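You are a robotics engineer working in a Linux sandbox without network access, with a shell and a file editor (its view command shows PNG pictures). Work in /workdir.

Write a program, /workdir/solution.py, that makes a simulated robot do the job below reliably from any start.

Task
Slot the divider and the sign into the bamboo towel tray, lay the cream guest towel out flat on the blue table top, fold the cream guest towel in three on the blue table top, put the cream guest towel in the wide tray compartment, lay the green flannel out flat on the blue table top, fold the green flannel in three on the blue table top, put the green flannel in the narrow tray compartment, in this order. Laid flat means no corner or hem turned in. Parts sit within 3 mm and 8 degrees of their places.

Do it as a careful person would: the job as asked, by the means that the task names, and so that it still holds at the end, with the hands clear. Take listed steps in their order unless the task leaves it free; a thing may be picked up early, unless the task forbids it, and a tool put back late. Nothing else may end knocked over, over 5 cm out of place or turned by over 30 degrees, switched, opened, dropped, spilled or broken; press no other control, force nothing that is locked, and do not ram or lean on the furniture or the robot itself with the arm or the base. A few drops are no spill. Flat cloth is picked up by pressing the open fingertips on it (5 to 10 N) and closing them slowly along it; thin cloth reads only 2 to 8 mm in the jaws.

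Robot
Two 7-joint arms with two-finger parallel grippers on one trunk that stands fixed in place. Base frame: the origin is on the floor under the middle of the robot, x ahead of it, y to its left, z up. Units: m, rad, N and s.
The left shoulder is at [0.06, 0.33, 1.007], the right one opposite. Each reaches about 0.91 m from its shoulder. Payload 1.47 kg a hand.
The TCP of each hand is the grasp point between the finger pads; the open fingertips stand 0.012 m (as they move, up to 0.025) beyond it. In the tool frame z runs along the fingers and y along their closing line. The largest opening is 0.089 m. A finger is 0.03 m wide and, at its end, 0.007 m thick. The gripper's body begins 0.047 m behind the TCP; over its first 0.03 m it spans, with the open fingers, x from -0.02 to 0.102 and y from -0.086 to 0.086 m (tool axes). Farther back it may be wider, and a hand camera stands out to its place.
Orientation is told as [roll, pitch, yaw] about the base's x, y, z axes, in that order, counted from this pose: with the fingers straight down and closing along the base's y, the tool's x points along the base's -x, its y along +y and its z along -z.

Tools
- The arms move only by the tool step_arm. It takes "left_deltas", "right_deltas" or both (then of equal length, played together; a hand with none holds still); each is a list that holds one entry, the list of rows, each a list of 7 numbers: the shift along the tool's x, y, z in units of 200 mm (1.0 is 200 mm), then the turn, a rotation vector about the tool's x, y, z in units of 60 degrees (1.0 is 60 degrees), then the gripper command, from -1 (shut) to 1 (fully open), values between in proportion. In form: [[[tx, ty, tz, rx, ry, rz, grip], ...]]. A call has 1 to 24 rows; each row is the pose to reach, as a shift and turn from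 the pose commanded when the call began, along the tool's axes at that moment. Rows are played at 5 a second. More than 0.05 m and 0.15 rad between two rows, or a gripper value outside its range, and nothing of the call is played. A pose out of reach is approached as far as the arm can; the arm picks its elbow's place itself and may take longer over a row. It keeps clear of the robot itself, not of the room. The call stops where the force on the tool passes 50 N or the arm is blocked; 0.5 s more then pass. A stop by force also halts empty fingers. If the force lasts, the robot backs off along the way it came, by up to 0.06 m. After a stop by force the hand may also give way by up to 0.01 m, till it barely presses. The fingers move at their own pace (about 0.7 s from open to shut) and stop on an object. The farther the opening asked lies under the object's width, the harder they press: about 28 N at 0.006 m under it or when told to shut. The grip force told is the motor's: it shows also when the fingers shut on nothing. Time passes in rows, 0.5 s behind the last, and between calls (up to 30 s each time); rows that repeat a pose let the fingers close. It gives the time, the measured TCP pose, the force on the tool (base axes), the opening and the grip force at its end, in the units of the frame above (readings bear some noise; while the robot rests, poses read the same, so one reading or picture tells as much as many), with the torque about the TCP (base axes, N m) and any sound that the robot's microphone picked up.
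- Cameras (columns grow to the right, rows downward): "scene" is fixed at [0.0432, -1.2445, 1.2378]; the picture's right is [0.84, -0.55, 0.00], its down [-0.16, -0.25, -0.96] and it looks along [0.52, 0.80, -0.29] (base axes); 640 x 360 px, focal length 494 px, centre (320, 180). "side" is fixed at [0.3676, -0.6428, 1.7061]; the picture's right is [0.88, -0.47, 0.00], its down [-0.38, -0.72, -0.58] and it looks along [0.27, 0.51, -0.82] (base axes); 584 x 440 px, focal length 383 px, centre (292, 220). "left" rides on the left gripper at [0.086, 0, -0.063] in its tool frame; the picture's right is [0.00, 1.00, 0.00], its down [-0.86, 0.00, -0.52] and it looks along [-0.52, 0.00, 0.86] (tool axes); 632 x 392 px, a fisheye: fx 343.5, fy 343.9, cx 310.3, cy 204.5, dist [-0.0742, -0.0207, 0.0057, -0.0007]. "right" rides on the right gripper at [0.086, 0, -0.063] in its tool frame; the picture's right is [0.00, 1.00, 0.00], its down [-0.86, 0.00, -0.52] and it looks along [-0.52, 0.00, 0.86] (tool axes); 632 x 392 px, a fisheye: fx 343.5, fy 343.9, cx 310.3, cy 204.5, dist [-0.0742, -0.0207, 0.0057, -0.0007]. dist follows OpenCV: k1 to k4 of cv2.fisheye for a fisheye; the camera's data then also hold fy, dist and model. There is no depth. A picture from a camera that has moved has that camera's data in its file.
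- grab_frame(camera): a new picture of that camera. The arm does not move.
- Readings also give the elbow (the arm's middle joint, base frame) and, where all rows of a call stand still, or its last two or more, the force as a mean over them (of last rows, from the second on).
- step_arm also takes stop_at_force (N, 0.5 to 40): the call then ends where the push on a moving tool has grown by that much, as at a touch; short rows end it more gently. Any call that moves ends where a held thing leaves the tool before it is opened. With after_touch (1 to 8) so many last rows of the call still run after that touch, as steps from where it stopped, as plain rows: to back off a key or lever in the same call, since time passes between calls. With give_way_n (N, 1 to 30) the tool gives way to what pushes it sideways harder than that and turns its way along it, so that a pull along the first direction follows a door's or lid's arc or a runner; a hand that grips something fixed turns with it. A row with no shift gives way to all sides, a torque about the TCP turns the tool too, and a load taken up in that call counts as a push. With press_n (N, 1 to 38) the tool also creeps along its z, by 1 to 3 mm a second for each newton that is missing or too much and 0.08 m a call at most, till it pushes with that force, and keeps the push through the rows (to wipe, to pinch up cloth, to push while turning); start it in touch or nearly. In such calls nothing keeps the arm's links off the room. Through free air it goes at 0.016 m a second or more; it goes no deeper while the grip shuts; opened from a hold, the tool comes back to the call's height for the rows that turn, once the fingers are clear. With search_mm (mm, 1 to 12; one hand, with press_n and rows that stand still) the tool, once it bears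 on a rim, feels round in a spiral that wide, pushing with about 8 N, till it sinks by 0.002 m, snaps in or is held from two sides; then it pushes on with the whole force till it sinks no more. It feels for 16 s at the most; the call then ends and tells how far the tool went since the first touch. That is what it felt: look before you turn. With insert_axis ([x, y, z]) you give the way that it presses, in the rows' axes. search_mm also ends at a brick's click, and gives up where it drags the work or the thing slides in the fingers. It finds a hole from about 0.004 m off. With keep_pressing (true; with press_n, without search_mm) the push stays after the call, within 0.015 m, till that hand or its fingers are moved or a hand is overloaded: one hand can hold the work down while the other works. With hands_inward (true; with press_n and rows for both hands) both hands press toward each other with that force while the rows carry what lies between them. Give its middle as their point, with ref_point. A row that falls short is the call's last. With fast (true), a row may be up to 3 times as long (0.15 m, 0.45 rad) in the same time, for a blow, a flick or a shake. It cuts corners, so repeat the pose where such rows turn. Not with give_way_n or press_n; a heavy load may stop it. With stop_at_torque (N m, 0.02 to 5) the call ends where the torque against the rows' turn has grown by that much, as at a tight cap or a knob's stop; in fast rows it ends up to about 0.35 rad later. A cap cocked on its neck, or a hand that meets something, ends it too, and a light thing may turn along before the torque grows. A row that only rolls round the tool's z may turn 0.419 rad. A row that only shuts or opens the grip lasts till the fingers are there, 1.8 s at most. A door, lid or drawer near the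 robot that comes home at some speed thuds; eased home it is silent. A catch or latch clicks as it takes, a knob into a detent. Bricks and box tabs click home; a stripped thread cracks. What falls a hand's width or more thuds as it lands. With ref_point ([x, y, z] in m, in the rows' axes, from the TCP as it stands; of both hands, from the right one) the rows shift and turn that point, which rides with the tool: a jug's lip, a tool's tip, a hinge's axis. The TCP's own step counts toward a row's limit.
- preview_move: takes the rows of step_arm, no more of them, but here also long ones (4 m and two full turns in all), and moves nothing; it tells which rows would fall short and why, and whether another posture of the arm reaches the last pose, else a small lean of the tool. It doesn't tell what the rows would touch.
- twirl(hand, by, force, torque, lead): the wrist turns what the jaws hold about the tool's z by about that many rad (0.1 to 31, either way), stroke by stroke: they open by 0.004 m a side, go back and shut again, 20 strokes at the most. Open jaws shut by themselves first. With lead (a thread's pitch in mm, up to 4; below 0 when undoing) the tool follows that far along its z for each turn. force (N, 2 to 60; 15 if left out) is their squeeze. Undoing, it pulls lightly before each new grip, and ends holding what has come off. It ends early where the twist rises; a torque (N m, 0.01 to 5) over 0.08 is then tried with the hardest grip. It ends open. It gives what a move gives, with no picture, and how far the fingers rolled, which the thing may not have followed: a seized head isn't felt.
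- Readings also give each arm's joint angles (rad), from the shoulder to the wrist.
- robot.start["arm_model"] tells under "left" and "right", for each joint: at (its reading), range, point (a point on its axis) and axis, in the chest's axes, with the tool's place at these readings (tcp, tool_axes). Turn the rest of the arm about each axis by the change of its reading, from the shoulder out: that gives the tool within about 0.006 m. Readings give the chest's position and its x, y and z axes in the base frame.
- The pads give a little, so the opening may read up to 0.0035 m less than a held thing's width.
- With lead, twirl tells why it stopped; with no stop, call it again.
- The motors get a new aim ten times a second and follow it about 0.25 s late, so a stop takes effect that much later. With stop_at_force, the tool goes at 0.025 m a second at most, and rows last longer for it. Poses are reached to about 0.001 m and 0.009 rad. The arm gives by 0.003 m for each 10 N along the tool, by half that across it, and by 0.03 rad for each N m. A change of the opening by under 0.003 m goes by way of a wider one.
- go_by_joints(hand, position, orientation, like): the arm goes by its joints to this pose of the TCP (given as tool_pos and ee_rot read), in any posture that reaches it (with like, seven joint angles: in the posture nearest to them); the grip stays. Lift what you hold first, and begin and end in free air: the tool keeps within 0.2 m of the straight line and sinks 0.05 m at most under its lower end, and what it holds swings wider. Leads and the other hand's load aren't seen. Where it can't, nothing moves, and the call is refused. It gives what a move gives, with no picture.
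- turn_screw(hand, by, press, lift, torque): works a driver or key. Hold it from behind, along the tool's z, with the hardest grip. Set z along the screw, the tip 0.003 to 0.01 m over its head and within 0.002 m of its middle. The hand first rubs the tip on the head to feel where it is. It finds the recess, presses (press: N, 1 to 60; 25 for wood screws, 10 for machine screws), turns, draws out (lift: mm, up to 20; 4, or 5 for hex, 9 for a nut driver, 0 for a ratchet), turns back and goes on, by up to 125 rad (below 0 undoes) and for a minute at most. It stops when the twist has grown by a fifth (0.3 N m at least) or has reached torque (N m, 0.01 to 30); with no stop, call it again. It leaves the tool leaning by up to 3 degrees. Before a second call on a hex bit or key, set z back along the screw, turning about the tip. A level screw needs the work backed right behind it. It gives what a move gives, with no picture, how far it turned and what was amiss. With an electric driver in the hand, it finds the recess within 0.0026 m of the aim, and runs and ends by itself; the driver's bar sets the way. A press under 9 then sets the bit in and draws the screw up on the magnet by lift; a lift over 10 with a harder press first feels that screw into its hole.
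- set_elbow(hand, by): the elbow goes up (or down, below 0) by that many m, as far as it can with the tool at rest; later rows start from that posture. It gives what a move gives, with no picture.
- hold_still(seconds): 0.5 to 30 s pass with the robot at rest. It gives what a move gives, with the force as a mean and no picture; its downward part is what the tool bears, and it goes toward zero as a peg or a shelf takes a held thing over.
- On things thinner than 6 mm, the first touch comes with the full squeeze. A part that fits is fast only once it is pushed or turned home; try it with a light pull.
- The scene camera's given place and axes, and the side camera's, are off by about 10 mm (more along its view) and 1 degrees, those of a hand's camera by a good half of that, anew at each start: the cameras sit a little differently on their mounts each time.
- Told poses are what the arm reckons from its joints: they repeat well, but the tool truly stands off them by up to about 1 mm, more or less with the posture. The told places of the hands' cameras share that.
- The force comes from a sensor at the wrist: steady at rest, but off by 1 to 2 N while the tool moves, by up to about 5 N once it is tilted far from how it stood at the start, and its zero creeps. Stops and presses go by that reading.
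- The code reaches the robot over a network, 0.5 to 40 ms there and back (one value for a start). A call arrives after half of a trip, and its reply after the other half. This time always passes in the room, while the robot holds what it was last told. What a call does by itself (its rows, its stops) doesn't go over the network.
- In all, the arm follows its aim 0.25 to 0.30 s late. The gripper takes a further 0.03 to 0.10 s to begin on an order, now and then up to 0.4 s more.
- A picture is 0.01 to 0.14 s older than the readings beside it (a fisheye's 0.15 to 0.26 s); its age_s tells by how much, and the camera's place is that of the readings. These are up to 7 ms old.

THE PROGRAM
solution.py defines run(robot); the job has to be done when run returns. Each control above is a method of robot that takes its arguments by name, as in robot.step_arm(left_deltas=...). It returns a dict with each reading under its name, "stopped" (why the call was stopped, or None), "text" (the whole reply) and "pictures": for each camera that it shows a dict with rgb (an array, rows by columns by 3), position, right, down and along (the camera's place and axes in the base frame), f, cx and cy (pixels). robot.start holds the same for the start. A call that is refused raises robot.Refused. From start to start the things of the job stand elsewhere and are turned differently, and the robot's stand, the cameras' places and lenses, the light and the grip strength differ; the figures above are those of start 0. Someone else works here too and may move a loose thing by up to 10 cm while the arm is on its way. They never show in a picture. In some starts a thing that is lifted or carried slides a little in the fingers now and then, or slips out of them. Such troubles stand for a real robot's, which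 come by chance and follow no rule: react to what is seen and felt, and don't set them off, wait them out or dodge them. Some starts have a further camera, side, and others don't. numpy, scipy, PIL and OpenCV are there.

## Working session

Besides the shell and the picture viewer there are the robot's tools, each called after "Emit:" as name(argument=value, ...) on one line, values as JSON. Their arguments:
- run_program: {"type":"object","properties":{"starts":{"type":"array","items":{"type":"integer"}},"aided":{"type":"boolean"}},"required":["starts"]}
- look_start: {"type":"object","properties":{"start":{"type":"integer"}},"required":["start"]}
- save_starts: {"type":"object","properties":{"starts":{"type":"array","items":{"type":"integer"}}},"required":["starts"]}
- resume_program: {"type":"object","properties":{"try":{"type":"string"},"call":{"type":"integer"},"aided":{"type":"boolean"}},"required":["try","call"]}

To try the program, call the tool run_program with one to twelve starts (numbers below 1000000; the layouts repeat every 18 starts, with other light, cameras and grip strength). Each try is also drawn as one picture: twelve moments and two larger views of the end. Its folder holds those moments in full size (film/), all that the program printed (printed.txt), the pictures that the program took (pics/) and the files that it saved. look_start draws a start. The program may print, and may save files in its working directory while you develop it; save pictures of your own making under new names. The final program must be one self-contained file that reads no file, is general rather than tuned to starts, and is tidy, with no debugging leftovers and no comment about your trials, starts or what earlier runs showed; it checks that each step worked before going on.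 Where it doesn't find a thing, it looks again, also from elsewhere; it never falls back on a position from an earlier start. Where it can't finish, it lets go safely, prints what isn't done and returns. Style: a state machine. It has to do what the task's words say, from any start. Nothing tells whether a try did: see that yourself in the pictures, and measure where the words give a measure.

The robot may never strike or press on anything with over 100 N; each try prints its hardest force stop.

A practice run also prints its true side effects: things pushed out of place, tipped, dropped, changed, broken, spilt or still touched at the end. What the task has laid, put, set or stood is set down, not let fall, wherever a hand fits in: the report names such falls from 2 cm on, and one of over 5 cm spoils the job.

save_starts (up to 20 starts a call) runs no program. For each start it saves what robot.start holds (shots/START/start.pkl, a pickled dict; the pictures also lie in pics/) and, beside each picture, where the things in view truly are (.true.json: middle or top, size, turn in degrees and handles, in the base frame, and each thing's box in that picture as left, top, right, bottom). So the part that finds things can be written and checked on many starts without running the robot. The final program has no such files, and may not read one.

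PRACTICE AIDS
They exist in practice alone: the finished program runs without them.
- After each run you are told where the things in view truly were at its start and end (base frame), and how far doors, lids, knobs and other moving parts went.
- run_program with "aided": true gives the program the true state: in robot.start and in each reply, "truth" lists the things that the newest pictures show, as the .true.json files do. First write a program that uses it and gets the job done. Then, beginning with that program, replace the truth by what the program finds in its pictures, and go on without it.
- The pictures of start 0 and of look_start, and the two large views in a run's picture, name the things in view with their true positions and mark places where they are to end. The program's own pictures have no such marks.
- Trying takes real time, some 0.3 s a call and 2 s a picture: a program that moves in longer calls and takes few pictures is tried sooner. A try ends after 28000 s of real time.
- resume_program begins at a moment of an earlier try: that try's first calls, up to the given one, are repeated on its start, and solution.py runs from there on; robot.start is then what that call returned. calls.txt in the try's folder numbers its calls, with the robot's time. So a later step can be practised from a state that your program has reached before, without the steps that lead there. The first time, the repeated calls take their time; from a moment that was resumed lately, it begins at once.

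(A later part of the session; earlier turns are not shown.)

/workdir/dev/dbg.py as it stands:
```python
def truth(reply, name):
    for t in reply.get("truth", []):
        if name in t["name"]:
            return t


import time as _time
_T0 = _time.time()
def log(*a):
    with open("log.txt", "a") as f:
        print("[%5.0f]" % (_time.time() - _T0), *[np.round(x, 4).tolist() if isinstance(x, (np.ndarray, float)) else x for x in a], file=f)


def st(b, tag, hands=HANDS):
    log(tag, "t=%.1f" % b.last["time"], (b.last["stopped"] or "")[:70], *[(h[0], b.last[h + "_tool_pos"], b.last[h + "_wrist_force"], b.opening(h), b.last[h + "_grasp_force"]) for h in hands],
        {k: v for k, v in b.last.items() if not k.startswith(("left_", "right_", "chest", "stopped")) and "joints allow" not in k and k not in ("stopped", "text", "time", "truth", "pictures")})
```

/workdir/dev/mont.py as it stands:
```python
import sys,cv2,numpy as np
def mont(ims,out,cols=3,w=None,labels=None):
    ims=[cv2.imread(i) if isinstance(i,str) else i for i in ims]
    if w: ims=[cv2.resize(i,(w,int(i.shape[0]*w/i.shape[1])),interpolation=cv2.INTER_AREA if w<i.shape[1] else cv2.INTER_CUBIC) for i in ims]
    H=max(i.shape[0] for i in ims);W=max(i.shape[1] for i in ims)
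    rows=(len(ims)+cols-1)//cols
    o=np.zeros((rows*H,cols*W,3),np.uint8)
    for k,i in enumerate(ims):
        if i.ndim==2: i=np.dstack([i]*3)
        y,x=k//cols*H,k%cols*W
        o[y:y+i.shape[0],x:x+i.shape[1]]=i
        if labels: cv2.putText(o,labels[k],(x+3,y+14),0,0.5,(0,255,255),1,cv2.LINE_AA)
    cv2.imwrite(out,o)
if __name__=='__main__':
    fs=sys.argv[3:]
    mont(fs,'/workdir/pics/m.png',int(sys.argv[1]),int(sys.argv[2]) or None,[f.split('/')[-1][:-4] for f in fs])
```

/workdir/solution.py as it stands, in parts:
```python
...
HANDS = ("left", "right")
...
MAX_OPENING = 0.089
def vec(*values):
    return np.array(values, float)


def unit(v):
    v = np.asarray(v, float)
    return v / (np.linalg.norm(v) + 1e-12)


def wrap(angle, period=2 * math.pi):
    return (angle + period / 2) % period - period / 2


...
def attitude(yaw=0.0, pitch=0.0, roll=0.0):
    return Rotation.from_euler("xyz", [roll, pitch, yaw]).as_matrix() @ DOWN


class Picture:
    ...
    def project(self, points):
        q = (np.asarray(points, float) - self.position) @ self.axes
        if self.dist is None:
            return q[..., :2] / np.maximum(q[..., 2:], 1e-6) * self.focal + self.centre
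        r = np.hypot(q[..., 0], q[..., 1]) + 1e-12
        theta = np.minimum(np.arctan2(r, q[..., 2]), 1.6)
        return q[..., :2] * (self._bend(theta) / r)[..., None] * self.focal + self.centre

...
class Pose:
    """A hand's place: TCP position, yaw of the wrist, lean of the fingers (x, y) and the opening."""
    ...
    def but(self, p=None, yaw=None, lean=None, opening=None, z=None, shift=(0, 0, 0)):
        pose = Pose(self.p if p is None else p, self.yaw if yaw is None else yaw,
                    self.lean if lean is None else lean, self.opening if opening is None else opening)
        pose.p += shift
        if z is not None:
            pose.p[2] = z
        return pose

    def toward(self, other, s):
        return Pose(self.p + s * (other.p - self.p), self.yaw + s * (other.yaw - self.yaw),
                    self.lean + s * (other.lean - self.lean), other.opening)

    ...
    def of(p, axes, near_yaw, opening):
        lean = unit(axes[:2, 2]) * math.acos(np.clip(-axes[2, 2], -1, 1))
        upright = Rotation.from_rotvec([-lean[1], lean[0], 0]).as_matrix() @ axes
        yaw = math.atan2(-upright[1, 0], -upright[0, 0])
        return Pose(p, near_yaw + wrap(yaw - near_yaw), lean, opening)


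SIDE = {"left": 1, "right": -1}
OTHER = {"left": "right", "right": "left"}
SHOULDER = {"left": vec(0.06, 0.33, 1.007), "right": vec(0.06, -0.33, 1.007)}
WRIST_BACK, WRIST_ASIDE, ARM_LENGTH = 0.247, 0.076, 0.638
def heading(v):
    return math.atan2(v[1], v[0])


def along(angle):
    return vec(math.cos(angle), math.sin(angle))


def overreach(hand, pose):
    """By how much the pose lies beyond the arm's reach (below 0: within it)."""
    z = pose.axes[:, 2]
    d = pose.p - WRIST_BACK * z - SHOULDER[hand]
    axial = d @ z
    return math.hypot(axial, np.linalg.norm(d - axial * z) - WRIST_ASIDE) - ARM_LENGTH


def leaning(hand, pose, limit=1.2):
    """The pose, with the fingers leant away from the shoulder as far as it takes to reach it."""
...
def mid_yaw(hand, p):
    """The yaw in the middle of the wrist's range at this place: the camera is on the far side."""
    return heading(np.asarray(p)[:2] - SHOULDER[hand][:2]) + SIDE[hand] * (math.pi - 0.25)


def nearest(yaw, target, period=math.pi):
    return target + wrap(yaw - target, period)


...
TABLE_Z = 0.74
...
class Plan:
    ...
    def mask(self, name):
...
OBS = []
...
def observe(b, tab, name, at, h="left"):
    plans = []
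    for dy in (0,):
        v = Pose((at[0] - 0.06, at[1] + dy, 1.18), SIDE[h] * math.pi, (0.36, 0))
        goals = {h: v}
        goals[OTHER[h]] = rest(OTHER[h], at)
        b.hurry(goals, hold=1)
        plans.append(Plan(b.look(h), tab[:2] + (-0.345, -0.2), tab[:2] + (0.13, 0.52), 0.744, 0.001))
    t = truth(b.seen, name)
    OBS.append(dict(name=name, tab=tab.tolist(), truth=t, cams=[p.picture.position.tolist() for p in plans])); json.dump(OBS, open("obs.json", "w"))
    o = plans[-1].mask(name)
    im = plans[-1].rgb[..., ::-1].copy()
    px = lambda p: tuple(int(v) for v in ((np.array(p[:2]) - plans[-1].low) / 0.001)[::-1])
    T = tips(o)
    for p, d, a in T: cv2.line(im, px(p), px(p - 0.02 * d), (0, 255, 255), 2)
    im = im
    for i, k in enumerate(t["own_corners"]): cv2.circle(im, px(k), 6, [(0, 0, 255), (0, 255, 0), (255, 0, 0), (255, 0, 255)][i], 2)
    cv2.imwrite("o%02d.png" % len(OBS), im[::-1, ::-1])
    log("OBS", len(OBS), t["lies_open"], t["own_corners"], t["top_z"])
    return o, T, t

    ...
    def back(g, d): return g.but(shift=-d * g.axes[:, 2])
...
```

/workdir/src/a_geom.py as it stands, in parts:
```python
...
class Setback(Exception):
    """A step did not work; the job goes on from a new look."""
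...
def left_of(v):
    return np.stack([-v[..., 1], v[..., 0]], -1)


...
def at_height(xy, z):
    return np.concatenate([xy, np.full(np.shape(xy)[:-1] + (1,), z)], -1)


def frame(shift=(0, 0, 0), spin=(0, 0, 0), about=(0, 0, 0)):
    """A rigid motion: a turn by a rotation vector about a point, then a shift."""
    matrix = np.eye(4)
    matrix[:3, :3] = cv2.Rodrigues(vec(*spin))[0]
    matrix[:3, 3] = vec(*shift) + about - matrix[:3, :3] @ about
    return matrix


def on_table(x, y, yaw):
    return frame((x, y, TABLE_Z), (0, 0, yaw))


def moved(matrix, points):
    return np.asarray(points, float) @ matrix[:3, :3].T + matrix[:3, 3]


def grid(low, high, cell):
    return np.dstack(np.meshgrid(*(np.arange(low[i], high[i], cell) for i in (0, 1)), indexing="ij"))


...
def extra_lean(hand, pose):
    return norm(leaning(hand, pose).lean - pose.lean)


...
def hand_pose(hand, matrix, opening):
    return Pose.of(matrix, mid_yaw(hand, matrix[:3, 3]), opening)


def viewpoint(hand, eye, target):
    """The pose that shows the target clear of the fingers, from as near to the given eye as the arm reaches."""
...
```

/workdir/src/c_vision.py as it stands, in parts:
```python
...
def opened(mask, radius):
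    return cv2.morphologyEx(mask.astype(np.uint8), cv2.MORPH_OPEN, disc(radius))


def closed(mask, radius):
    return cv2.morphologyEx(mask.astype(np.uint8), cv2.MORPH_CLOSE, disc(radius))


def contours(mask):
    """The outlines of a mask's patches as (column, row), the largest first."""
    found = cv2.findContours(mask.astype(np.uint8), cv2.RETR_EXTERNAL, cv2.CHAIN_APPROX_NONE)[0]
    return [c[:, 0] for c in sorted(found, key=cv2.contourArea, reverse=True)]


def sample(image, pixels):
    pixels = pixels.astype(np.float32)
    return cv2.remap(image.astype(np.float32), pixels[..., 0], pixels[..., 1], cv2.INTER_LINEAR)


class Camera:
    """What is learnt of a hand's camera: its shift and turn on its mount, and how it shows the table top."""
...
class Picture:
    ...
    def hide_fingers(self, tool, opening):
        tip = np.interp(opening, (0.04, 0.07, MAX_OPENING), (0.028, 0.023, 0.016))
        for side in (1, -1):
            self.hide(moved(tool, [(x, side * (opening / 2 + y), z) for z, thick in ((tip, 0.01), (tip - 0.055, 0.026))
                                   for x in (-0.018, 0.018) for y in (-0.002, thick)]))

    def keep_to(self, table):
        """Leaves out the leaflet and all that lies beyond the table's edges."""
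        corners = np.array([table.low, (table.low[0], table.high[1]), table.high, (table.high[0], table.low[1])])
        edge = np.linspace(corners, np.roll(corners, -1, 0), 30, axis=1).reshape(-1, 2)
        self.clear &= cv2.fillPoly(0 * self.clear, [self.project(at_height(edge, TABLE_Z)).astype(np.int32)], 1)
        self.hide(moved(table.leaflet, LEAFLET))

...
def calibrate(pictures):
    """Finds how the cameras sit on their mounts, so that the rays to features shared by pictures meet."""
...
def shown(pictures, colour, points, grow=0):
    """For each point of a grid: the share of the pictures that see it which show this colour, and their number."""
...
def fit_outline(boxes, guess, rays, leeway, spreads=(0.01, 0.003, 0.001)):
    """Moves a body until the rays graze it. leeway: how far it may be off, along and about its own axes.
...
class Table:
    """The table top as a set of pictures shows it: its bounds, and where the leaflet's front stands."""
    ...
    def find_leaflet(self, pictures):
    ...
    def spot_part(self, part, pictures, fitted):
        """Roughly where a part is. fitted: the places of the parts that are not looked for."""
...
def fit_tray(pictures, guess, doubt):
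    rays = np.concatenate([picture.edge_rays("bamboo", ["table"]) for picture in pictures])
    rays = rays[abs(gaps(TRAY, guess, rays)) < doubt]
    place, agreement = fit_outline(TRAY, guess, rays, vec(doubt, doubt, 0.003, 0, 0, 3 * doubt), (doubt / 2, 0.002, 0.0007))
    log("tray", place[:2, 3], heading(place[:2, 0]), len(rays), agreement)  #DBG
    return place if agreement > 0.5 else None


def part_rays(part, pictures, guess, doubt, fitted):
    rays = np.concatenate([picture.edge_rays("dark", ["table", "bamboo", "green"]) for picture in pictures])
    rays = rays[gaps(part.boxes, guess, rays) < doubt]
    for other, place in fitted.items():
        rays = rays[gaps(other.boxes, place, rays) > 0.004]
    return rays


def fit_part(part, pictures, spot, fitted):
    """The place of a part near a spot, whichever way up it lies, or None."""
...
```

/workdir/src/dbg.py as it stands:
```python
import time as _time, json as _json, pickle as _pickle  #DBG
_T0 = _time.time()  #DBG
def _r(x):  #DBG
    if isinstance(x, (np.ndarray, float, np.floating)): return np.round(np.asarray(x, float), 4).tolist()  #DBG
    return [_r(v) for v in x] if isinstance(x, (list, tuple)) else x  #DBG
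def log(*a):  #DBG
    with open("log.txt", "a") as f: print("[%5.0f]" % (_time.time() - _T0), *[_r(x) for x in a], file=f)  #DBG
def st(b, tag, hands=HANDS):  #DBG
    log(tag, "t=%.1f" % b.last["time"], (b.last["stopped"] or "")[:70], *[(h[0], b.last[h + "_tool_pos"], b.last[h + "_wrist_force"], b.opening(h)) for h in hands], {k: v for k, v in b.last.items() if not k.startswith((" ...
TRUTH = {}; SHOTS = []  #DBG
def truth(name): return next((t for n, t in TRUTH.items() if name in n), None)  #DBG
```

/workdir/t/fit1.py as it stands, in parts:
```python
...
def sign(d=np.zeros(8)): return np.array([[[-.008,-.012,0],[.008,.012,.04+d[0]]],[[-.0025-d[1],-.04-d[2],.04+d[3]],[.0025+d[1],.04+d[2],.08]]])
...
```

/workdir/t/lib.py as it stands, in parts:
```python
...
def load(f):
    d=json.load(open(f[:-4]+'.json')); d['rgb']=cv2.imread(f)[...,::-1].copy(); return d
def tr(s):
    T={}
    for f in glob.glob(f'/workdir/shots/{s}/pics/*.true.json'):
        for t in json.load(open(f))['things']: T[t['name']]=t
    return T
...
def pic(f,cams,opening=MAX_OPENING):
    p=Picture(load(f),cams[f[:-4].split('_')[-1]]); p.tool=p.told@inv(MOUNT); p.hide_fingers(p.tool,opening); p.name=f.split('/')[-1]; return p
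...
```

View /workdir/pics/m.png

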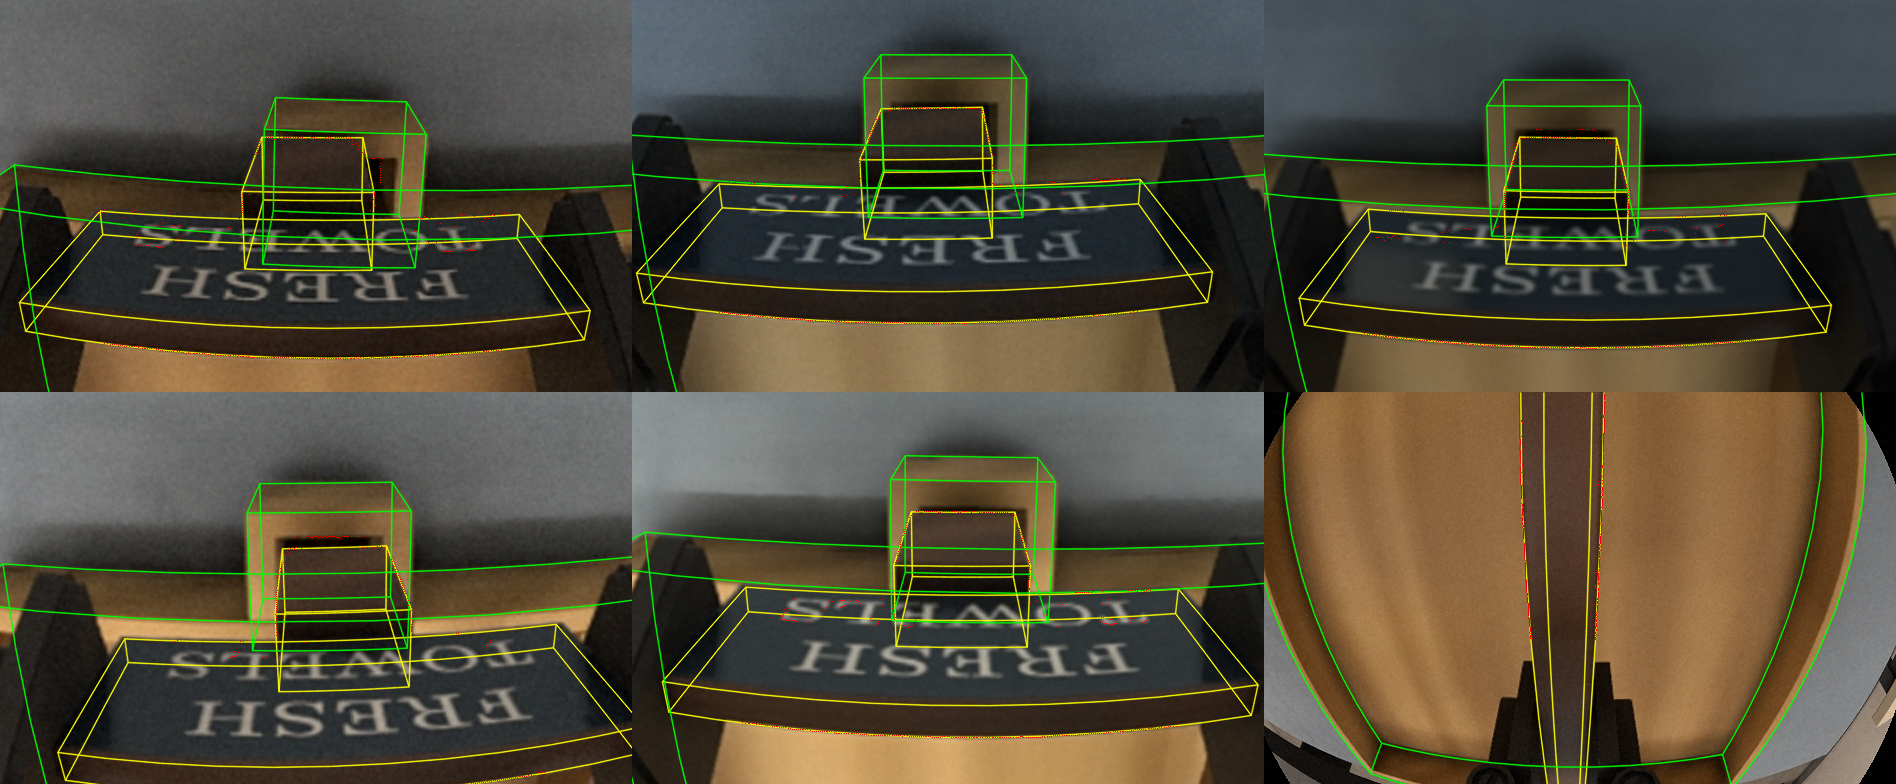

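```bash
cd /workdir/src; cat > d_shape.py <<'E'
@dataclass(eq=False)
class Tip:
    """A point of a cloth's outline, the directions of its two sides, and how likely it is one of the cloth's corners."""
    index: int
    point: np.ndarray
    sides: np.ndarray
    merit: float


class Shape:
    """A cloth as it lies, seen from above."""
    CELL = 0.001

    def __init__(self, cloth, pictures, patch, z):
        self.cloth, self.pictures = cloth, pictures
        cells = grid(patch.min(0) - 0.03, patch.max(0) + 0.03, self.CELL)
        contour = contours(opened(closed(shown(pictures, cloth.colour, at_height(cells, z))[0] > 0.6, 2), 2))[0]
        line = ndimage.gaussian_filter1d(cells[contour[:, 1], contour[:, 0]], 1.5, axis=0, mode="wrap")
        run = np.r_[0, np.cumsum(norm(np.diff(line, axis=0), axis=1))]
        self.outline = np.stack([np.interp(np.arange(0, run[-1], self.CELL), run, v) for v in line.T], -1)
        moments = cv2.moments(self.outline.astype(np.float32))
        self.area, self.centre = moments["m00"], vec(moments["m10"], moments["m01"]) / moments["m00"]
        self.cover = self.area / (cloth.length * cloth.width)
        ahead, behind = (np.roll(self.outline, k, 0) - self.outline for k in (-16, 16))
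        angle = np.arctan2((left_of(ahead) * behind).sum(1), (ahead * behind).sum(1)) % (2 * PI)
        sharp = (angle == ndimage.minimum_filter1d(angle, 33, mode="wrap")) & (angle < 2.5)
        self.tips = [self.tip(i) for i in np.flatnonzero(sharp)]

    def stretch(self, first, last):
        return self.outline[np.arange(first, last, np.sign(last - first)) % len(self.outline)]

    def thickness(self, first, last):
        """The height of the cloth's edge along a stretch, from how it shifts between the pictures."""
        points = self.stretch(first, last)
        out = -left_of(unit(points[-1] - points[0])) * np.sign(last - first)
        across = at_height(points[::3, None] + out * np.arange(-0.012, 0.02, 0.001)[:, None], TABLE_Z)
        slants, shifts = [], []
        for picture in self.pictures:
            pixels, eye = picture.project(across), picture.place[:3, 3]
            if sample(picture.clear, pixels).min() > 0.99:
                slants.append((points.mean(0) - eye[:2]) @ out / (eye[2] - TABLE_Z))
                shifts.append(0.001 * np.median(sample(picture.mask(self.cloth.colour), pixels).sum(1)))
        if len(slants) < 2:
            return 0.006
        slants = slants - np.mean(slants)
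        return (slants @ shifts + 0.03 * 0.006) / (slants @ slants + 0.03)

    def tip(self, i):
        point = self.outline[i]
        stretches = [self.stretch(i + 6 * k, i + 32 * k) for k in (1, -1)]
        sides = unit([s[-8:].mean(0) - s[:8].mean(0) for s in stretches])
        normals = left_of(sides)
        apex = np.linalg.lstsq(normals, [n @ s.mean(0) for n, s in zip(normals, stretches)], rcond=None)[0]
        angle, blunt = math.acos(sides[0] @ sides[1]), norm(apex - point)
        thick = max(self.thickness(i + 6 * k, i + 32 * k) for k in (1, -1))
        merit = math.exp(-((angle - PI / 2) / 0.6) ** 2 - min(blunt, 0.012) / 0.008 - max(0, thick - 0.004) / 0.004)
        tip = Tip(i, apex if blunt < 0.006 else point, sides, merit)
        tip.info = (angle, blunt, thick)  #DBG
        return tip

    def straight_between(self, a, b):
        """Whether the outline runs straight from one tip to the other."""
        first, last = sorted((a.index, b.index))
        normal = left_of(unit(b.point - a.point))
        return any(abs((way - a.point) @ normal).max() < 0.025
                   for way in (self.stretch(first, last), self.stretch(last, first + len(self.outline))))

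    def quadrangle(self):
        """The four-sided figure along the outline's sides, as corners[near or far][right or left]."""
        yaw = wrap(math.radians(cv2.minAreaRect(self.outline.astype(np.float32))[2]), PI / 2)
        axes = np.array([along(yaw), left_of(along(yaw))])
        local = self.outline @ axes.T
        share = (local - local.min(0)) / np.ptp(local, axis=0)

        def side(axis, end):
            on = (abs(share[:, 1 - axis] - 0.5) < 0.4) & ((share[:, axis] > 0.5) == end)
            if on.sum() < 5:
                return np.eye(2)[axis], local[:, axis].mean()
            slope, offset = np.polyfit(local[on, 1 - axis], local[on, axis], 1)
            return np.roll((1, -slope), axis), offset

        return np.array([[np.linalg.solve(*zip(side(0, i), side(1, j))) for j in (0, 1)] for i in (0, 1)]) @ axes

    def is_rectangle(self, deep, wide, slack, bite):
        """Whether it is about so deep and wide, lies square to the robot, and lacks no more than a bite at any corner."""
        corners = self.quadrangle()
        depths, widths = corners[1] - corners[0], corners[:, 1] - corners[:, 0]
        missing = norm(self.outline[:, None, None] - corners, axis=-1).min(0)
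        log("rect", norm(depths, axis=1), norm(widths, axis=1), heading(depths.sum(0)), missing.ravel(), self.cover)  #DBG
        return (abs(norm(depths, axis=1) - deep).max() < slack and abs(norm(widths, axis=1) - wide).max() < slack
                and abs(heading(depths.sum(0))) < 0.3 and missing.max() < bite)


def find_cloth(cloth, table, pictures, z=TABLE_Z + 0.003):
    patches = table.patches(opened(shown(pictures, cloth.colour, at_height(table.cells, z))[0] > 0.6, 1))
    return Shape(cloth, pictures, patches[0], z) if patches and cv2.contourArea(patches[0]) > 0.004 else None


E
cat > e_body.py <<'E'
# ---------------------------------------------------------------- moving

class Body:
    """The two arms and their cameras."""
    GOOD_POSTURE = [0, 0.1, 0, 2.0, 0, 1.0, 0]

    def __init__(self, robot):
        self.robot, self.last = robot, robot.start
        self.cameras = {hand: Camera() for hand in HANDS}
        self.aim = {hand: self.measured(hand, min(MAX_OPENING, self.opening(hand))) for hand in HANDS}

    def measured(self, hand, opening):
        matrix = frame(self.last[hand + "_tool_pos"])
        matrix[:3, :3] = attitude(*self.last[hand + "_ee_rot"])
        return Pose.of(matrix, mid_yaw(hand, matrix[:3, 3]) + SIDE[hand] * self.last[hand + "_joint angles"][6], opening)

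    def opening(self, hand):
        return self.last[hand + "_opening"]

    def holds(self, hand):
        return self.aim[hand].opening == 0 and self.opening(hand) > 0.001

    def play(self, paths, **options):
        """Plays rows of poses. Tells whether a touch that was asked for ended them."""
        for first in range(0, len(next(iter(paths.values()))), 24):
            pieces = {hand: path[first:first + 24] for hand, path in paths.items()}
            rows = {hand + "_deltas": [[self.row(hand, pose) for pose in piece]] for hand, piece in pieces.items()}
            self.last = self.robot.step_arm(**rows, **options)
            stopped = self.last["stopped"]
            led = stopped or "press_n" in options or any("out of reach" in key for key in self.last)
            if stopped or any("out of reach" in key for key in self.last): st(self, "!", paths); log("  q", [self.last[h + "_joint angles"] for h in paths], [(p[-1].p, p[-1].yaw, p[-1].lean) for p in pieces.values()])  #DBG
            for hand, piece in pieces.items():
                now = self.measured(hand, piece[-1].opening)
                self.aim[hand] = now if led else piece[-1]
            if stopped:
                if "stop_at_force" in options and "left the tool" not in stopped:
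                    return True
                raise Setback(stopped)
            if "press_n" not in options and any(norm(self.aim[h].p - piece[-1].p) > 0.012 for h, piece in pieces.items()):
                raise Setback("a pose was out of reach")
        return False

    def row(self, hand, pose):
        change = inv(self.aim[hand].matrix) @ pose.matrix
        spin = Rotation.from_matrix(change[:3, :3]).as_rotvec()
        return np.r_[change[:3, 3] / 0.2, spin / (PI / 3), np.clip(2 * pose.opening / MAX_OPENING - 1, -1, 1)].tolist()

    def move(self, *goals, step=0.045, spin=0.14, hold=0, **options):
        """Takes the hands together through goals, each a pose by hand."""
        now, paths = dict(self.aim), {hand: [] for hand in goals[0]}
        for goal in goals:
            count = max(max(norm(pose.p - now[hand].p) / step,
                            (abs(pose.yaw - now[hand].yaw) + norm(pose.lean - now[hand].lean)) / spin)
                        for hand, pose in goal.items())
            for hand, pose in goal.items():
                paths[hand] += [now[hand].toward(pose, s) for s in np.linspace(0, 1, int(count) + 2)[1:]]
            now.update(goal)
        if step > 0.05:
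            options["fast"] = True
        return self.play({hand: path + path[-1:] * hold for hand, path in paths.items()}, **options)

    def hurry(self, *goals, hold=0):
        self.move(*goals, step=0.08, spin=0.33, hold=hold)

    def go(self, hand, *poses, **options):
        return self.move(*({hand: pose} for pose in poses), **options)

    def grip(self, hands, opening):
        self.move({hand: self.aim[hand].but(opening=opening) for hand in hands})

    def take_posture(self):
        """Brings the arms into a posture from which the whole table is in easy reach."""
        for hand in sorted(HANDS, key=lambda h: -SIDE[h] * self.aim[h].p[1]):
            self.last = self.robot.go_by_joints(hand=hand, position=[0.45, SIDE[hand] * 0.33, 1.02],
                                                orientation=[0, 0, SIDE[hand] * 3.0], like=self.GOOD_POSTURE)
            self.aim[hand] = self.measured(hand, self.aim[hand].opening)

    def let_go(self):
        """Sets down whatever the hands hold, opens them and lifts them clear."""
        self.aim = {hand: self.measured(hand, self.aim[hand].opening) for hand in HANDS}
        holding = [hand for hand in HANDS if self.holds(hand)]
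        try:
            if holding:
                self.move({h: self.aim[h].but(z=min(self.aim[h].p[2], TABLE_Z + 0.12)) for h in holding})
                self.move({h: self.aim[h].but(z=TABLE_Z + 0.035) for h in holding}, step=0.004, stop_at_force=4)
        except Setback as trouble:
            print("While setting down:", trouble)
        self.move({h: self.aim[h].but(opening=min(MAX_OPENING, self.opening(h) + 0.025)) for h in HANDS})
        self.move({h: leaning(h, self.aim[h].but(z=max(self.aim[h].p[2], TABLE_Z + 0.16))) for h in HANDS})

    def look(self, hand):
        reply = self.robot.grab_frame(camera=hand)
        TRUTH.update({t["name"]: t for t in reply.get("truth", [])}); SHOTS.append((hand, self.opening(hand)))  #DBG
        picture = Picture(reply["pictures"][hand], self.cameras[hand])
        picture.hide_fingers(self.measured(hand, 0).matrix, self.opening(hand))
        return picture


def aside(hand, busy_y):
    """Where a hand waits while the other works as far over as busy_y."""
    return Pose((0.4, SIDE[hand] * np.clip(SIDE[hand] * busy_y + 0.38, 0.35, 0.75), 1.04), SIDE[hand] * PI)


class Scene:
    """What the robot knows of the table, and its ways of looking at it."""
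    HAND_CORNERS = np.array([(0, 0, 0.025), (0.105, 0.03, -0.047), (0.105, -0.03, -0.047), (0, 0.075, -0.047), (0, -0.075, -0.047)])

    def __init__(self, body):
        self.body = body
        self.table = self.tray = None
        self.fitted = []

    def look(self, hand):
        picture = self.body.look(hand)
        if self.table:
            picture.keep_to(self.table)
        return picture

    def look_from(self, poses):
        self.body.hurry(poses, hold=1)
        return [self.look(hand) for hand in poses]

    def look_around(self, spot, deep=0.11, wide=0.18, height=0.4):
        """Four pictures of a spot, two by each hand."""
        pictures = []
        for x in (-deep, deep):
            offsets = {hand: vec(x, SIDE[hand] * wide) for hand in HANDS}
            pictures += self.look_from({
                hand: viewpoint(hand, at_height(spot + offset, TABLE_Z + height), at_height(spot + offset / 2, TABLE_Z))
                for hand, offset in offsets.items()})
        return pictures

    def look_all_over(self, variant=0):
        return self.look_around(self.table.middle - (0.1, 0), 0.18, 0.3 + 0.12 * variant, 0.52 - 0.07 * variant)

    def survey(self):
        def both(x, y, z, yaw, lean, middle=0.0):
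            return self.look_from({hand: Pose((x, middle + side * y, z), side * yaw, (lean[0], side * lean[1]))
                                   for hand, side in SIDE.items()})

        self.table = None
        pictures = both(0.42, 0.33, 1.2, PI, (0.65, 0))
        rough = Table(pictures)
        x, middle = 0.31 + rough.low[0] / 2, 0.6 * rough.middle[1]
        pictures += both(x, 0.22, 1.05, 1.45 * PI, (0.45, 0.15), middle)
        pictures += both(x + 0.12, 0.22, 1.02, PI, (0.9, -0.1), middle)
        pictures += both(x, 0.2, 1.05, 0.55 * PI, (0.4, -0.6), middle)
        pictures += both(x + 0.05, 0.25, 1.05, 0.5, (0, -0.2), middle)
        pictures += both(x, 0.3, 1.08, PI, (0.5, 0), middle)
        calibrate(pictures)
        table = Table(pictures)
        table.find_leaflet(pictures)
        for picture in pictures:
            picture.keep_to(table)
        self.table = table
        self.find_tray(pictures)
        return pictures

    def find_tray(self, pictures):
        for variant in range(3):
            tray = self.table.find_tray(pictures if variant == 0 else self.look_all_over(variant - 1))
            if tray is not None:
                self.tray = on_table(*tray[:2, 3], heading(tray[:2, 0]))
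                return
        raise Setback("the tray is not in sight")

    def others(self, part):
        return {other: self.tray @ frame(other.seat) for other in self.fitted if other is not part}

    def leaflet_front(self, y):
        """The x that things between these two y must stay before."""
        place = self.table.leaflet
        ends = moved(place, [(0, -0.22, 0), (0, 0.22, 0)])
        return np.interp(y, ends[:, 1], ends[:, 0]).min()

    def near_leaflet(self, pose):
        x, y, z = moved(inv(self.table.leaflet) @ pose.matrix, self.HAND_CORNERS).T
        return ((x > 0.3 * z - 0.012) & (abs(y) < 0.23)).any()

    def over_tray(self, xy, margin):
        return (abs(moved(inv(self.tray), at_height(xy, TABLE_Z))[..., :2]) < TRAY[:, 1, :2].max(0) + margin).all(-1)


E
cat > f_parts.py <<'E'
# ---------------------------------------------------------------- the divider and the sign

class Fitter:
    """Finds a part, stands it up if it has fallen, and slots it into the tray."""
    CARRY = 0.062

    def __init__(self, scene, part, pictures):
        self.scene, self.body, self.part = scene, scene.body, part
        self.spot = scene.table.spot_part(part, pictures, {})
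        self.place = None
        self.hold = None

    def locate(self):
        scene, others = self.scene, self.scene.others(self.part)
        for variant in (0, 1, 0, 1):
            if self.spot is None:
                self.spot = scene.table.spot_part(self.part, scene.look_all_over(variant), others)
            if self.spot is None:
                continue
            pictures = scene.look_around(self.spot, height=0.36 + 0.06 * variant)
            if scene.over_tray(self.spot, 0.03):
                scene.find_tray(pictures)
                others = scene.others(self.part)
            self.spot = scene.table.spot_part(self.part, pictures, others)
            self.place = None if self.spot is None else fit_part(self.part, pictures, self.spot, others)
            log("truth", truth(self.part.name))  #DBG
            if self.place is not None:
                return
        raise Setback(f"the {self.part.name} is not in sight")

    def is_seated(self):
        local = inv(self.scene.tray @ frame(self.part.seat)) @ self.place
        spine = self.part.corners * (np.ptp(self.part.corners, axis=0) > 0.05) + self.part.middle * (np.ptp(self.part.corners, axis=0) <= 0.05)
        off = min(norm(moved(local @ turn, spine) - spine, axis=1).max() for turn in self.part.turns)
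        log("seat off", off)  #DBG
        return off < 0.009

    def is_upright(self):
        return self.place[2, 2] > 0.85

    def seating_hand(self):
        return min(HANDS, key=lambda hand: norm(self.scene.tray[:3, 3] - SHOULDER[hand]))

    def grasp(self, hand, place):
        """The usual grasp of the standing part, with the wrist in the middle of its range."""
        poses = [hand_pose(hand, place @ turn @ self.part.grip.matrix, self.part.grip.opening)
                 for turn in self.part.turns if turn[2, 2] > 0]
        return min(poses, key=lambda pose: abs(pose.yaw - mid_yaw(hand, pose.p)))

    def picking_hand(self):
        seating = self.seating_hand()
        strain = {hand: extra_lean(hand, self.grasp(hand, self.place)) for hand in HANDS}
        return seating if strain[seating] * self.part.width < 0.004 else min(HANDS, key=strain.get)

    def settled(self, place):
        """The place, put square on the table if that is where the part stands."""
        standing = place[2, 2] > 0.985 and place[2, 3] < TABLE_Z + 0.005
        return on_table(*moved(place, self.part.middle)[:2], heading(place[:2, 0])) if standing else place

    def pick(self, hand, grasp):
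        """Takes the part after a last look from close by, since it may have been moved."""
        body, part = self.body, self.part
        hover = leaning(hand, leaning(hand, grasp).back(0.07 + 0.4 * (part.length - 0.08)))
        body.hurry({hand: hover, OTHER[hand]: aside(OTHER[hand], grasp.p[1])}, hold=1)
        rays = part_rays(part, [self.scene.look(hand)], self.place, 0.015, self.scene.others(part))
        seen, agreement = fit_outline(part.boxes, self.place, rays, np.r_[0.003 * (1.2 - abs(self.place[2, :3])), 0.03 * abs(self.place[2, :3])], (0.003, 0.001))
        log("hover", hand, len(rays), agreement, (seen - self.place)[:3, 3], heading((inv(self.place) @ seen)[:2, 0]), grasp.yaw, leaning(hand, grasp).lean)  #DBG
        if agreement < 0.55 or norm((seen - self.place)[:3, 3]) > 0.012:
            raise Setback(f"the {part.name} is no longer where it was")
        square = Pose.of(seen @ inv(self.place) @ grasp.matrix, grasp.yaw, grasp.opening)
        grasp = leaning(hand, square)
        if body.go(hand, grasp.back(0.03)) or body.go(hand, grasp, step=0.005, stop_at_force=6):
            raise Setback(f"the fingers met something on their way to the {part.name}")
        self.close_on(hand, abs(square.matrix[:3, 1] @ seen[:3, :3]).argmax())
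        pointing = grasp.pointing @ square.matrix[:3, :3]
        self.hold = inv(seen) @ square.matrix @ frame(spin=(0, math.atan2(pointing[0], pointing[2]), 0))

    def close_on(self, hand, axis):
        self.body.grip([hand], 0)
        st(self.body, "closed", [hand])  #DBG
        if abs(np.ptp(self.part.boxes[..., axis], axis=1) - self.body.opening(hand)).min() > 0.006:
            raise Setback(f"the {self.part.name} is not properly in the jaws")

    def holding_at(self, hand, place):
        return Pose.of(place @ self.hold, mid_yaw(hand, place[:3, 3]), 0)

    def carry(self, hand, place):
        """Lifts the part, turns it where it is clear of the leaflet, and brings it over the place."""
        start, end = self.body.aim[hand], self.holding_at(hand, place)
        z = max(start.p[2], TABLE_Z + 0.135)
        x = min(start.p[0], self.scene.leaflet_front(start.p[1]) - self.part.length / 2 - 0.03)
        turning = start.but(z=z, shift=(x - start.p[0], 0, 0))
        way = [start.but(z=z), turning, turning.but(yaw=end.yaw, lean=end.lean), end.but(z=z)]
        self.spot = None
        self.body.go(hand, *(leaning(hand, pose) for pose in way), end, hold=1)
        self.spot = place[:2, 3]

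    def release(self, hand):
        self.body.grip([hand], min(MAX_OPENING, self.body.opening(hand) + 0.022))
        self.body.go(hand, leaning(hand, self.body.aim[hand].back(0.08)))

    def free_place(self, hand):
        """A bare place where this hand can stand the part for the hand that seats it."""
        scene, cells = self.scene, self.scene.table.cells
        bare = shown(scene.look_all_over(), "table", at_height(cells, TABLE_Z))[0] > 0.2
        own = moved(inv(self.place), at_height(cells, moved(self.place, self.part.middle)[2])) - self.part.middle
        bare |= (abs(own) < np.ptp(self.part.corners, axis=0) / 2 + 0.025).all(-1) & ~scene.over_tray(cells, 0)
        room = ndimage.minimum_filter1d(ndimage.distance_transform_edt(np.pad(bare, 1))[1:-1, 1:-1] * Table.CELL,
                                        int(np.ptp(self.part.corners[:, 0]) / Table.CELL), axis=0)
        reach = np.maximum(*(norm(cells - SHOULDER[h][:2], axis=-1) for h in (hand, self.seating_hand())))
        score = 8 * np.minimum(room, 0.07 + self.part.width / 2) - np.maximum(reach, 0.64) - 0.1 * norm(cells - (0.55, 0), axis=-1)
        return on_table(*cells.reshape(-1, 2)[score.argmax()], 0)

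    def set_down(self, hand, place):
        self.carry(hand, place @ frame((0, 0, 0.015)))
        self.body.go(hand, self.holding_at(hand, place @ frame((0, 0, -0.006))), step=0.002, stop_at_force=4)
        self.release(hand)

    def bring(self):
        """Stands the part where the hand that seats it can take it well."""
        self.place = self.settled(self.place)
        hand = self.picking_hand()
        place = self.free_place(hand)
        self.pick(hand, self.grasp(hand, self.place))
        self.set_down(hand, place)

    def slot_in(self, tries_before):
        self.place = self.settled(self.place)
        hand = self.seating_hand()
        self.pick(hand, self.grasp(hand, self.place))
        self.carry(hand, self.scene.tray @ self.over_seat(0.008))
        for slack in (0.003, 0.005 + 0.02 * self.part.length * (1 + tries_before % 2)):
            tray = self.line_up(hand)
            if self.enter(hand, tray, slack):
                self.release(hand)
                return
            self.body.go(hand, self.body.aim[hand].but(z=self.holding_at(hand, tray @ self.over_seat(0.01)).p[2]), step=0.01)
        beside = self.scene.tray @ frame((0, -SIDE[hand] * (TRAY[0, 1, 1] + 0.1), 0))
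        self.set_down(hand, beside)

    def over_seat(self, height):
        return frame((*self.part.seat[:2], TRAY_RIM + height))

    def line_up(self, hand):
        """Holds the part over its seat, by pictures that show both. Gives the tray's place as they show it."""
        body, part, tray = self.body, self.part, self.scene.tray
        for _ in range(4):
            picture, tool = self.scene.look(hand), body.measured(hand, 0).matrix
            fits = (fit_tray([picture], tray, doubt) for doubt in (0.012, 0.04, 0.13))
            tray = next((fit for fit in fits if fit is not None), None)
            guess = tool @ inv(self.hold)
            rays = part_rays(part, [picture], guess, 0.015, self.scene.others(part))
            held, agreement = fit_outline(part.boxes, guess, rays, vec(0.004, 0.003, 0.005, 0.01, 0.03, 0.02), (0.004, 0.001, 0.0002))
            if tray is None or agreement < 0.5 or not body.holds(hand):
                raise Setback(f"the {part.name} and its seat are not both in sight")
            self.hold = inv(held) @ tool
            self.scene.tray = on_table(*tray[:2, 3], heading(tray[:2, 0]))
            target = tray @ self.over_seat(0.008)
            log("line", (inv(guess) @ held)[:3, 3], cv2.Rodrigues((inv(guess) @ held)[:3, :3])[0].ravel(), "off", (inv(target) @ held)[:3, 3], cv2.Rodrigues((inv(target) @ held)[:3, :3])[0].ravel(), agreement, "track", (inv(body.aim[hand].matrix) @ tool)[:3, 3], cv2.Rodrigues((inv(body.aim[hand].matrix) @ tool)[:3, :3])[0].ravel())  #DBG
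            lag = inv(tool) @ body.aim[hand].matrix
            if norm((moved(held, part.corners) - moved(target, part.corners))[:, :2], axis=1).max() < 0.0025:
                break
            body.go(hand, hand_pose(hand, target @ self.hold @ lag, 0), step=0.02, hold=1)
        self.hold = self.hold @ lag
        return tray

    def enter(self, hand, tray, slack):
        """Dips one end of the tilted part into the seat, leans it on that side, straightens it and pushes it home."""
        body, part = self.body, self.part

        def pose(sweep, depth, tilt):
            place = tray @ self.over_seat(-depth) @ frame(sweep * np.sign(part.lead), tilt * vec(*part.tilt), about=part.lead)
            return self.holding_at(hand, place)

        body.go(hand, pose(-slack, -0.006, 1), spin=0.1)
        depth = part.dip
        if body.go(hand, pose(-slack, depth + 0.001, 1), step=0.0015, stop_at_force=3):
            depth = pose(-slack, 0, 1).p[2] - body.aim[hand].p[2] - 0.001
        st(body, "dipped %.4f" % depth, [hand])  #DBG
        if depth < 0.001:
            return False
        body.go(hand, pose(-slack, depth, 1), pose(slack - 0.001, depth, 1), pose(slack + 0.001, depth, 0), step=0.002, spin=0.04)
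        st(body, "straight", [hand])  #DBG
        home = TRAY_RIM - TRAY_FLOOR
        body.go(hand, pose(slack + 0.001, home + 0.003, 0), step=0.003, stop_at_force=8)
        st(body, "home %.4f" % (body.aim[hand].p[2] - pose(0, home, 0).p[2]), [hand])  #DBG
        return body.aim[hand].p[2] - pose(0, home, 0).p[2] < 0.004

    def stand_up(self):
        raise Setback("not yet")


E
cat > g_cloth.py <<'E'
# ---------------------------------------------------------------- the cloths

class Folder:
    """Finds a cloth, lays it out, folds it and puts it into its compartment."""
    PINCH_Z = TABLE_Z + 0.029      # the TCP's height when the fingers press on one layer
    HEM_BITE = 0.038

    def __init__(self, scene, cloth, pictures):
        self.scene, self.body, self.cloth = scene, scene.body, cloth
        self.shape = find_cloth(cloth, scene.table, pictures)
        self.spot = self.shape and self.shape.centre
        self.diagonal = math.hypot(cloth.length, cloth.width)
        self.luck = np.random.default_rng(0)

    def locate(self):
        scene = self.scene
        for variant in (0, 1, 0, 1):
            close = self.spot is not None
            pictures = scene.look_around(self.spot, height=0.42) if close else scene.look_all_over(variant)
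            self.shape = find_cloth(self.cloth, scene.table, pictures)
            was, self.spot = self.spot, self.shape and self.shape.centre
            if self.shape and close and norm(self.spot - was) < 0.15:
                show(self)  #DBG
                return pictures
        raise Setback(f"the {self.cloth.name} is not in sight")

    def room(self):
        """The stretch of the table, along y, between the tray and the end where a cloth may wait."""
        tray_side = moved(self.scene.tray, [(x, TRAY[0, 1, 1], 0) for x in TRAY[0, :, 0]])[:, 1].max()
        return tray_side + 0.035, self.scene.table.high[1] - 0.26

    def centred(self, width):
        """The y, as near to the robot's middle as there is room, for something so wide."""
        low, high = self.room()
        return max(low + width / 2, min(0, high - width / 2))

    def pinch_pose(self, hand, xy, yaw, opening):
        """The pose for a pinch, leant only so that both fingertips still touch, or None."""
        upright = Pose((*xy, self.PINCH_Z), yaw, opening=opening)
        away = unit(xy - SHOULDER[hand][:2])
        pad = along(yaw) * np.sign(along(yaw) @ away)
        for lean in np.arange(0, 0.56, 0.05):
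            pose = upright.but(lean=min(lean, 0.1) * away + max(0, lean - 0.1) * pad)
            if overreach(hand, pose) <= 0 and not self.scene.near_leaflet(pose):
                return pose if xy[0] > self.scene.table.low[0] + 0.012 else None
        return None

    def approach(self, grips, z):
        above = {hand: leaning(hand, grip.but(z=TABLE_Z + 0.16)) for hand, grip in grips.items()}
        waiting = {OTHER[hand]: aside(OTHER[hand], grip.p[1]) for hand, grip in grips.items()}
        self.body.hurry({**waiting, **above}, {**waiting, **{hand: grip.but(z=z) for hand, grip in grips.items()}})

    def pinch(self, grips, inward, force=7, height=0.025):
        """Presses the fingertips on the cloth and closes them. inward, by hand: the side whose finger stays still."""
        body = self.body
        self.approach(grips, self.PINCH_Z + height)
        closing = np.r_[np.zeros(int(height / 0.0032) + 3), np.linspace(0, 1, 7)[1:], 1]
        body.play({hand: [body.aim[hand].but(opening=grip.opening * (1 - s), shift=(*(inward[hand] * s * grip.opening / 2), 0))
                          for s in closing] for hand, grip in grips.items()}, press_n=force)
        st(body, "pinch", grips)  #DBG
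        if not all(body.holds(hand) for hand in grips):
            raise Setback(f"a pinch missed the {self.cloth.name}")

    def release(self, hands, opening, away):
        body = self.body
        body.grip(hands, opening)
        body.move({hand: leaning(hand, body.aim[hand].but(shift=(*away, 0.035))) for hand in hands},
                  {hand: leaning(hand, body.aim[hand].but(shift=(*away, 0.1))) for hand in hands})

    def tip_grip(self, hand, tip, toward):
        """The pinch of a tip along the side that runs toward a point: its pose, that side, and the way into the cloth."""
        hem, other = sorted(tip.sides, key=lambda side: -side @ (toward - tip.point))
        inward = left_of(hem) * np.sign(left_of(hem) @ other)
        slant = np.clip((hem @ other) / (inward @ other), -0.5, 1.2)
        xy = tip.point + 0.019 * inward + 0.02 * (1 + slant) * hem
        yaw = nearest(heading(hem), mid_yaw(hand, xy) + SIDE[hand] * 1.15)
        pose = None if self.scene.over_tray(xy, 0.03) else self.pinch_pose(hand, xy, yaw, self.HEM_BITE)
        return pose and (pose, hem, inward)

    def middle_grip(self):
        """A wide pinch well inside the cloth, clear of the tray's walls and the divider: the hand and its pose."""
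        outline = self.shape.outline[::5].astype(np.float32)
        points = grid(outline.min(0), outline.max(0), 0.01).reshape(-1, 2)
        depth = np.array([cv2.pointPolygonTest(outline, tuple(p), True) for p in points])
        x, y, _ = moved(inv(self.scene.tray), at_height(points, TABLE_Z)).T
        to_wall = abs(np.maximum(abs(x), abs(y)) - TRAY_HALF_INSIDE)
        to_wood = np.where(self.scene.over_tray(points, 0), np.minimum(to_wall, abs(y - DIVIDER.seat[1])), to_wall)
        score = np.minimum(depth, to_wood - 0.025) + self.luck.normal(0, 0.003, len(points))
        for xy in points[np.argsort(-score)][:(depth > 0.01).sum()]:
            hand = min(HANDS, key=lambda h: norm(xy - SHOULDER[h][:2]))
            pose = self.pinch_pose(hand, xy, mid_yaw(hand, xy), 0.06)
            if pose:
                return hand, pose
        raise Setback(f"the {self.cloth.name} is out of reach")

    def move_aside(self):
        """Slides the heap to the table's end, to make room."""
        body, table = self.body, self.scene.table
        hand, grip = self.middle_grip()
        self.pinch({hand: grip}, {hand: vec(0, 0)}, height=0.06)
        start = body.aim[hand]
        self.spot = vec(table.low[0] + 0.17, table.high[1] - 0.125)
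        end = start.but(shift=(*(self.spot - self.shape.centre), 0))
        body.go(hand, *(leaning(hand, p.but(shift=(0, 0, z))) for p, z in ((start, 0.04), (end, 0.04), (end, 0.01))))
        self.release([hand], 0.07, (0, 0))

    def drag_out(self):
        """Lifts the cloth by one point until it hangs free, and draws it out along the table."""
        body, shape = self.body, self.shape
        choices = [(tip.merit * self.luck.lognormal(0, 0.3) * (1 if hand == "left" else 0.5), hand, grip)
                   for tip in shape.tips for hand in HANDS if (grip := self.tip_grip(hand, tip, shape.centre))]
        if choices:
            _, hand, (grip, _, inward) = max(choices, key=lambda choice: choice[0])
            show(self, {hand: grip})  #DBG
            self.pinch({hand: grip}, {hand: inward}, height=0.04)
        else:
            hand, grip = self.middle_grip()
            self.pinch({hand: grip}, {hand: vec(0, 0)}, height=0.06)
        start, hang = body.aim[hand], self.diagonal - 0.025
        x, last = self.scene.table.low[0] + 0.21, self.centred(hang) - hang / 2 + 0.04
        first = min(last + hang + 0.1, self.room()[1], SHOULDER[hand][1] + 0.62)
        way = [start.but(z=TABLE_Z + 0.2), start.but(z=TABLE_Z + hang + 0.06, shift=(x - start.p[0], 0, 0))]
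        way += [Pose((x, first + s * (last - first), self.PINCH_Z + 0.01 + hang * (1 - drop)), start.yaw, opening=0)
                for s, drop in ((0, 0), (0.35, 0.17), (0.65, 0.5), (1, 1))]
        self.spot = vec(x, last + hang / 2)
        waiting = aside(OTHER[hand], last if hand == "left" else first)
        body.move(*({hand: leaning(hand, self.wrist_free(hand, pose)), OTHER[hand]: waiting} for pose in way))
        st(body, "dragged", [hand])  #DBG
        self.release([hand], 0.035, (0, -0.01))

    @staticmethod
    def wrist_free(hand, pose):
        middle = mid_yaw(hand, pose.p)
        return pose.but(yaw=np.clip(pose.yaw, middle - 2.6, middle + 2.6))

    def best_pair(self):
        """The two tips that most likely are the ends of a long hem: a score and, by hand, their tip_grip."""
        best = (0, None)
        for a, b in itertools.permutations(self.shape.tips, 2):
            distance = norm(a.point - b.point)
            if distance < 0.17 or (a.point - b.point)[1] < -0.15 * distance:
                continue
            grips = {"left": self.tip_grip("left", a, b.point), "right": self.tip_grip("right", b, a.point)}
            if not all(grips.values()):
                continue
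            hands = [moved(grip[0].matrix, [(0, 0, -0.06), CAMERA_PLACE, (0, 0, -WRIST_BACK)]) for grip in grips.values()]
            if (norm(hands[0][:, None] - hands[1], axis=-1) < (0.14, 0.11, 0.16)).any():
                continue
            straight = self.shape.straight_between(a, b)
            if distance > self.cloth.length + 0.025:
                promise = 0.1 if straight else 0.7
            elif straight and distance > self.cloth.length - 0.06:
                promise = 3
            else:
                promise = min(1, distance / self.cloth.width)
            strain = sum(norm(grip[0].lean) for grip in grips.values())
            score = a.merit * b.merit * promise * math.exp(-2 * strain) * self.luck.lognormal(0, 0.2)
            best = max(best, (score, grips), key=lambda choice: choice[0])
        log("pair", best[0])  #DBG
        return best

    def spread(self, grips):
        """Lifts the cloth by two tips, draws it taut between them, and lays it down toward the robot."""
        body, cloth = self.body, self.cloth
        show(self, {h: g[0] for h, g in grips.items()})  #DBG
        self.pinch({hand: grip[0] for hand, grip in grips.items()}, {hand: grip[2] for hand, grip in grips.items()})
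        start = dict(body.aim)
        line, centre = (start["left"].p - start["right"].p)[:2], (start["left"].p + start["right"].p) / 2
        slew = PI / 2 - nearest(heading(line), PI / 2, 2 * PI)
        twist = {hand: slew + wrap(heading(-SIDE[hand] * line) - heading(grips[hand][1])) for hand in HANDS}

        def hands(middle, span, turned=1.0):
            half = span / 2 * along(heading(line) + turned * slew)
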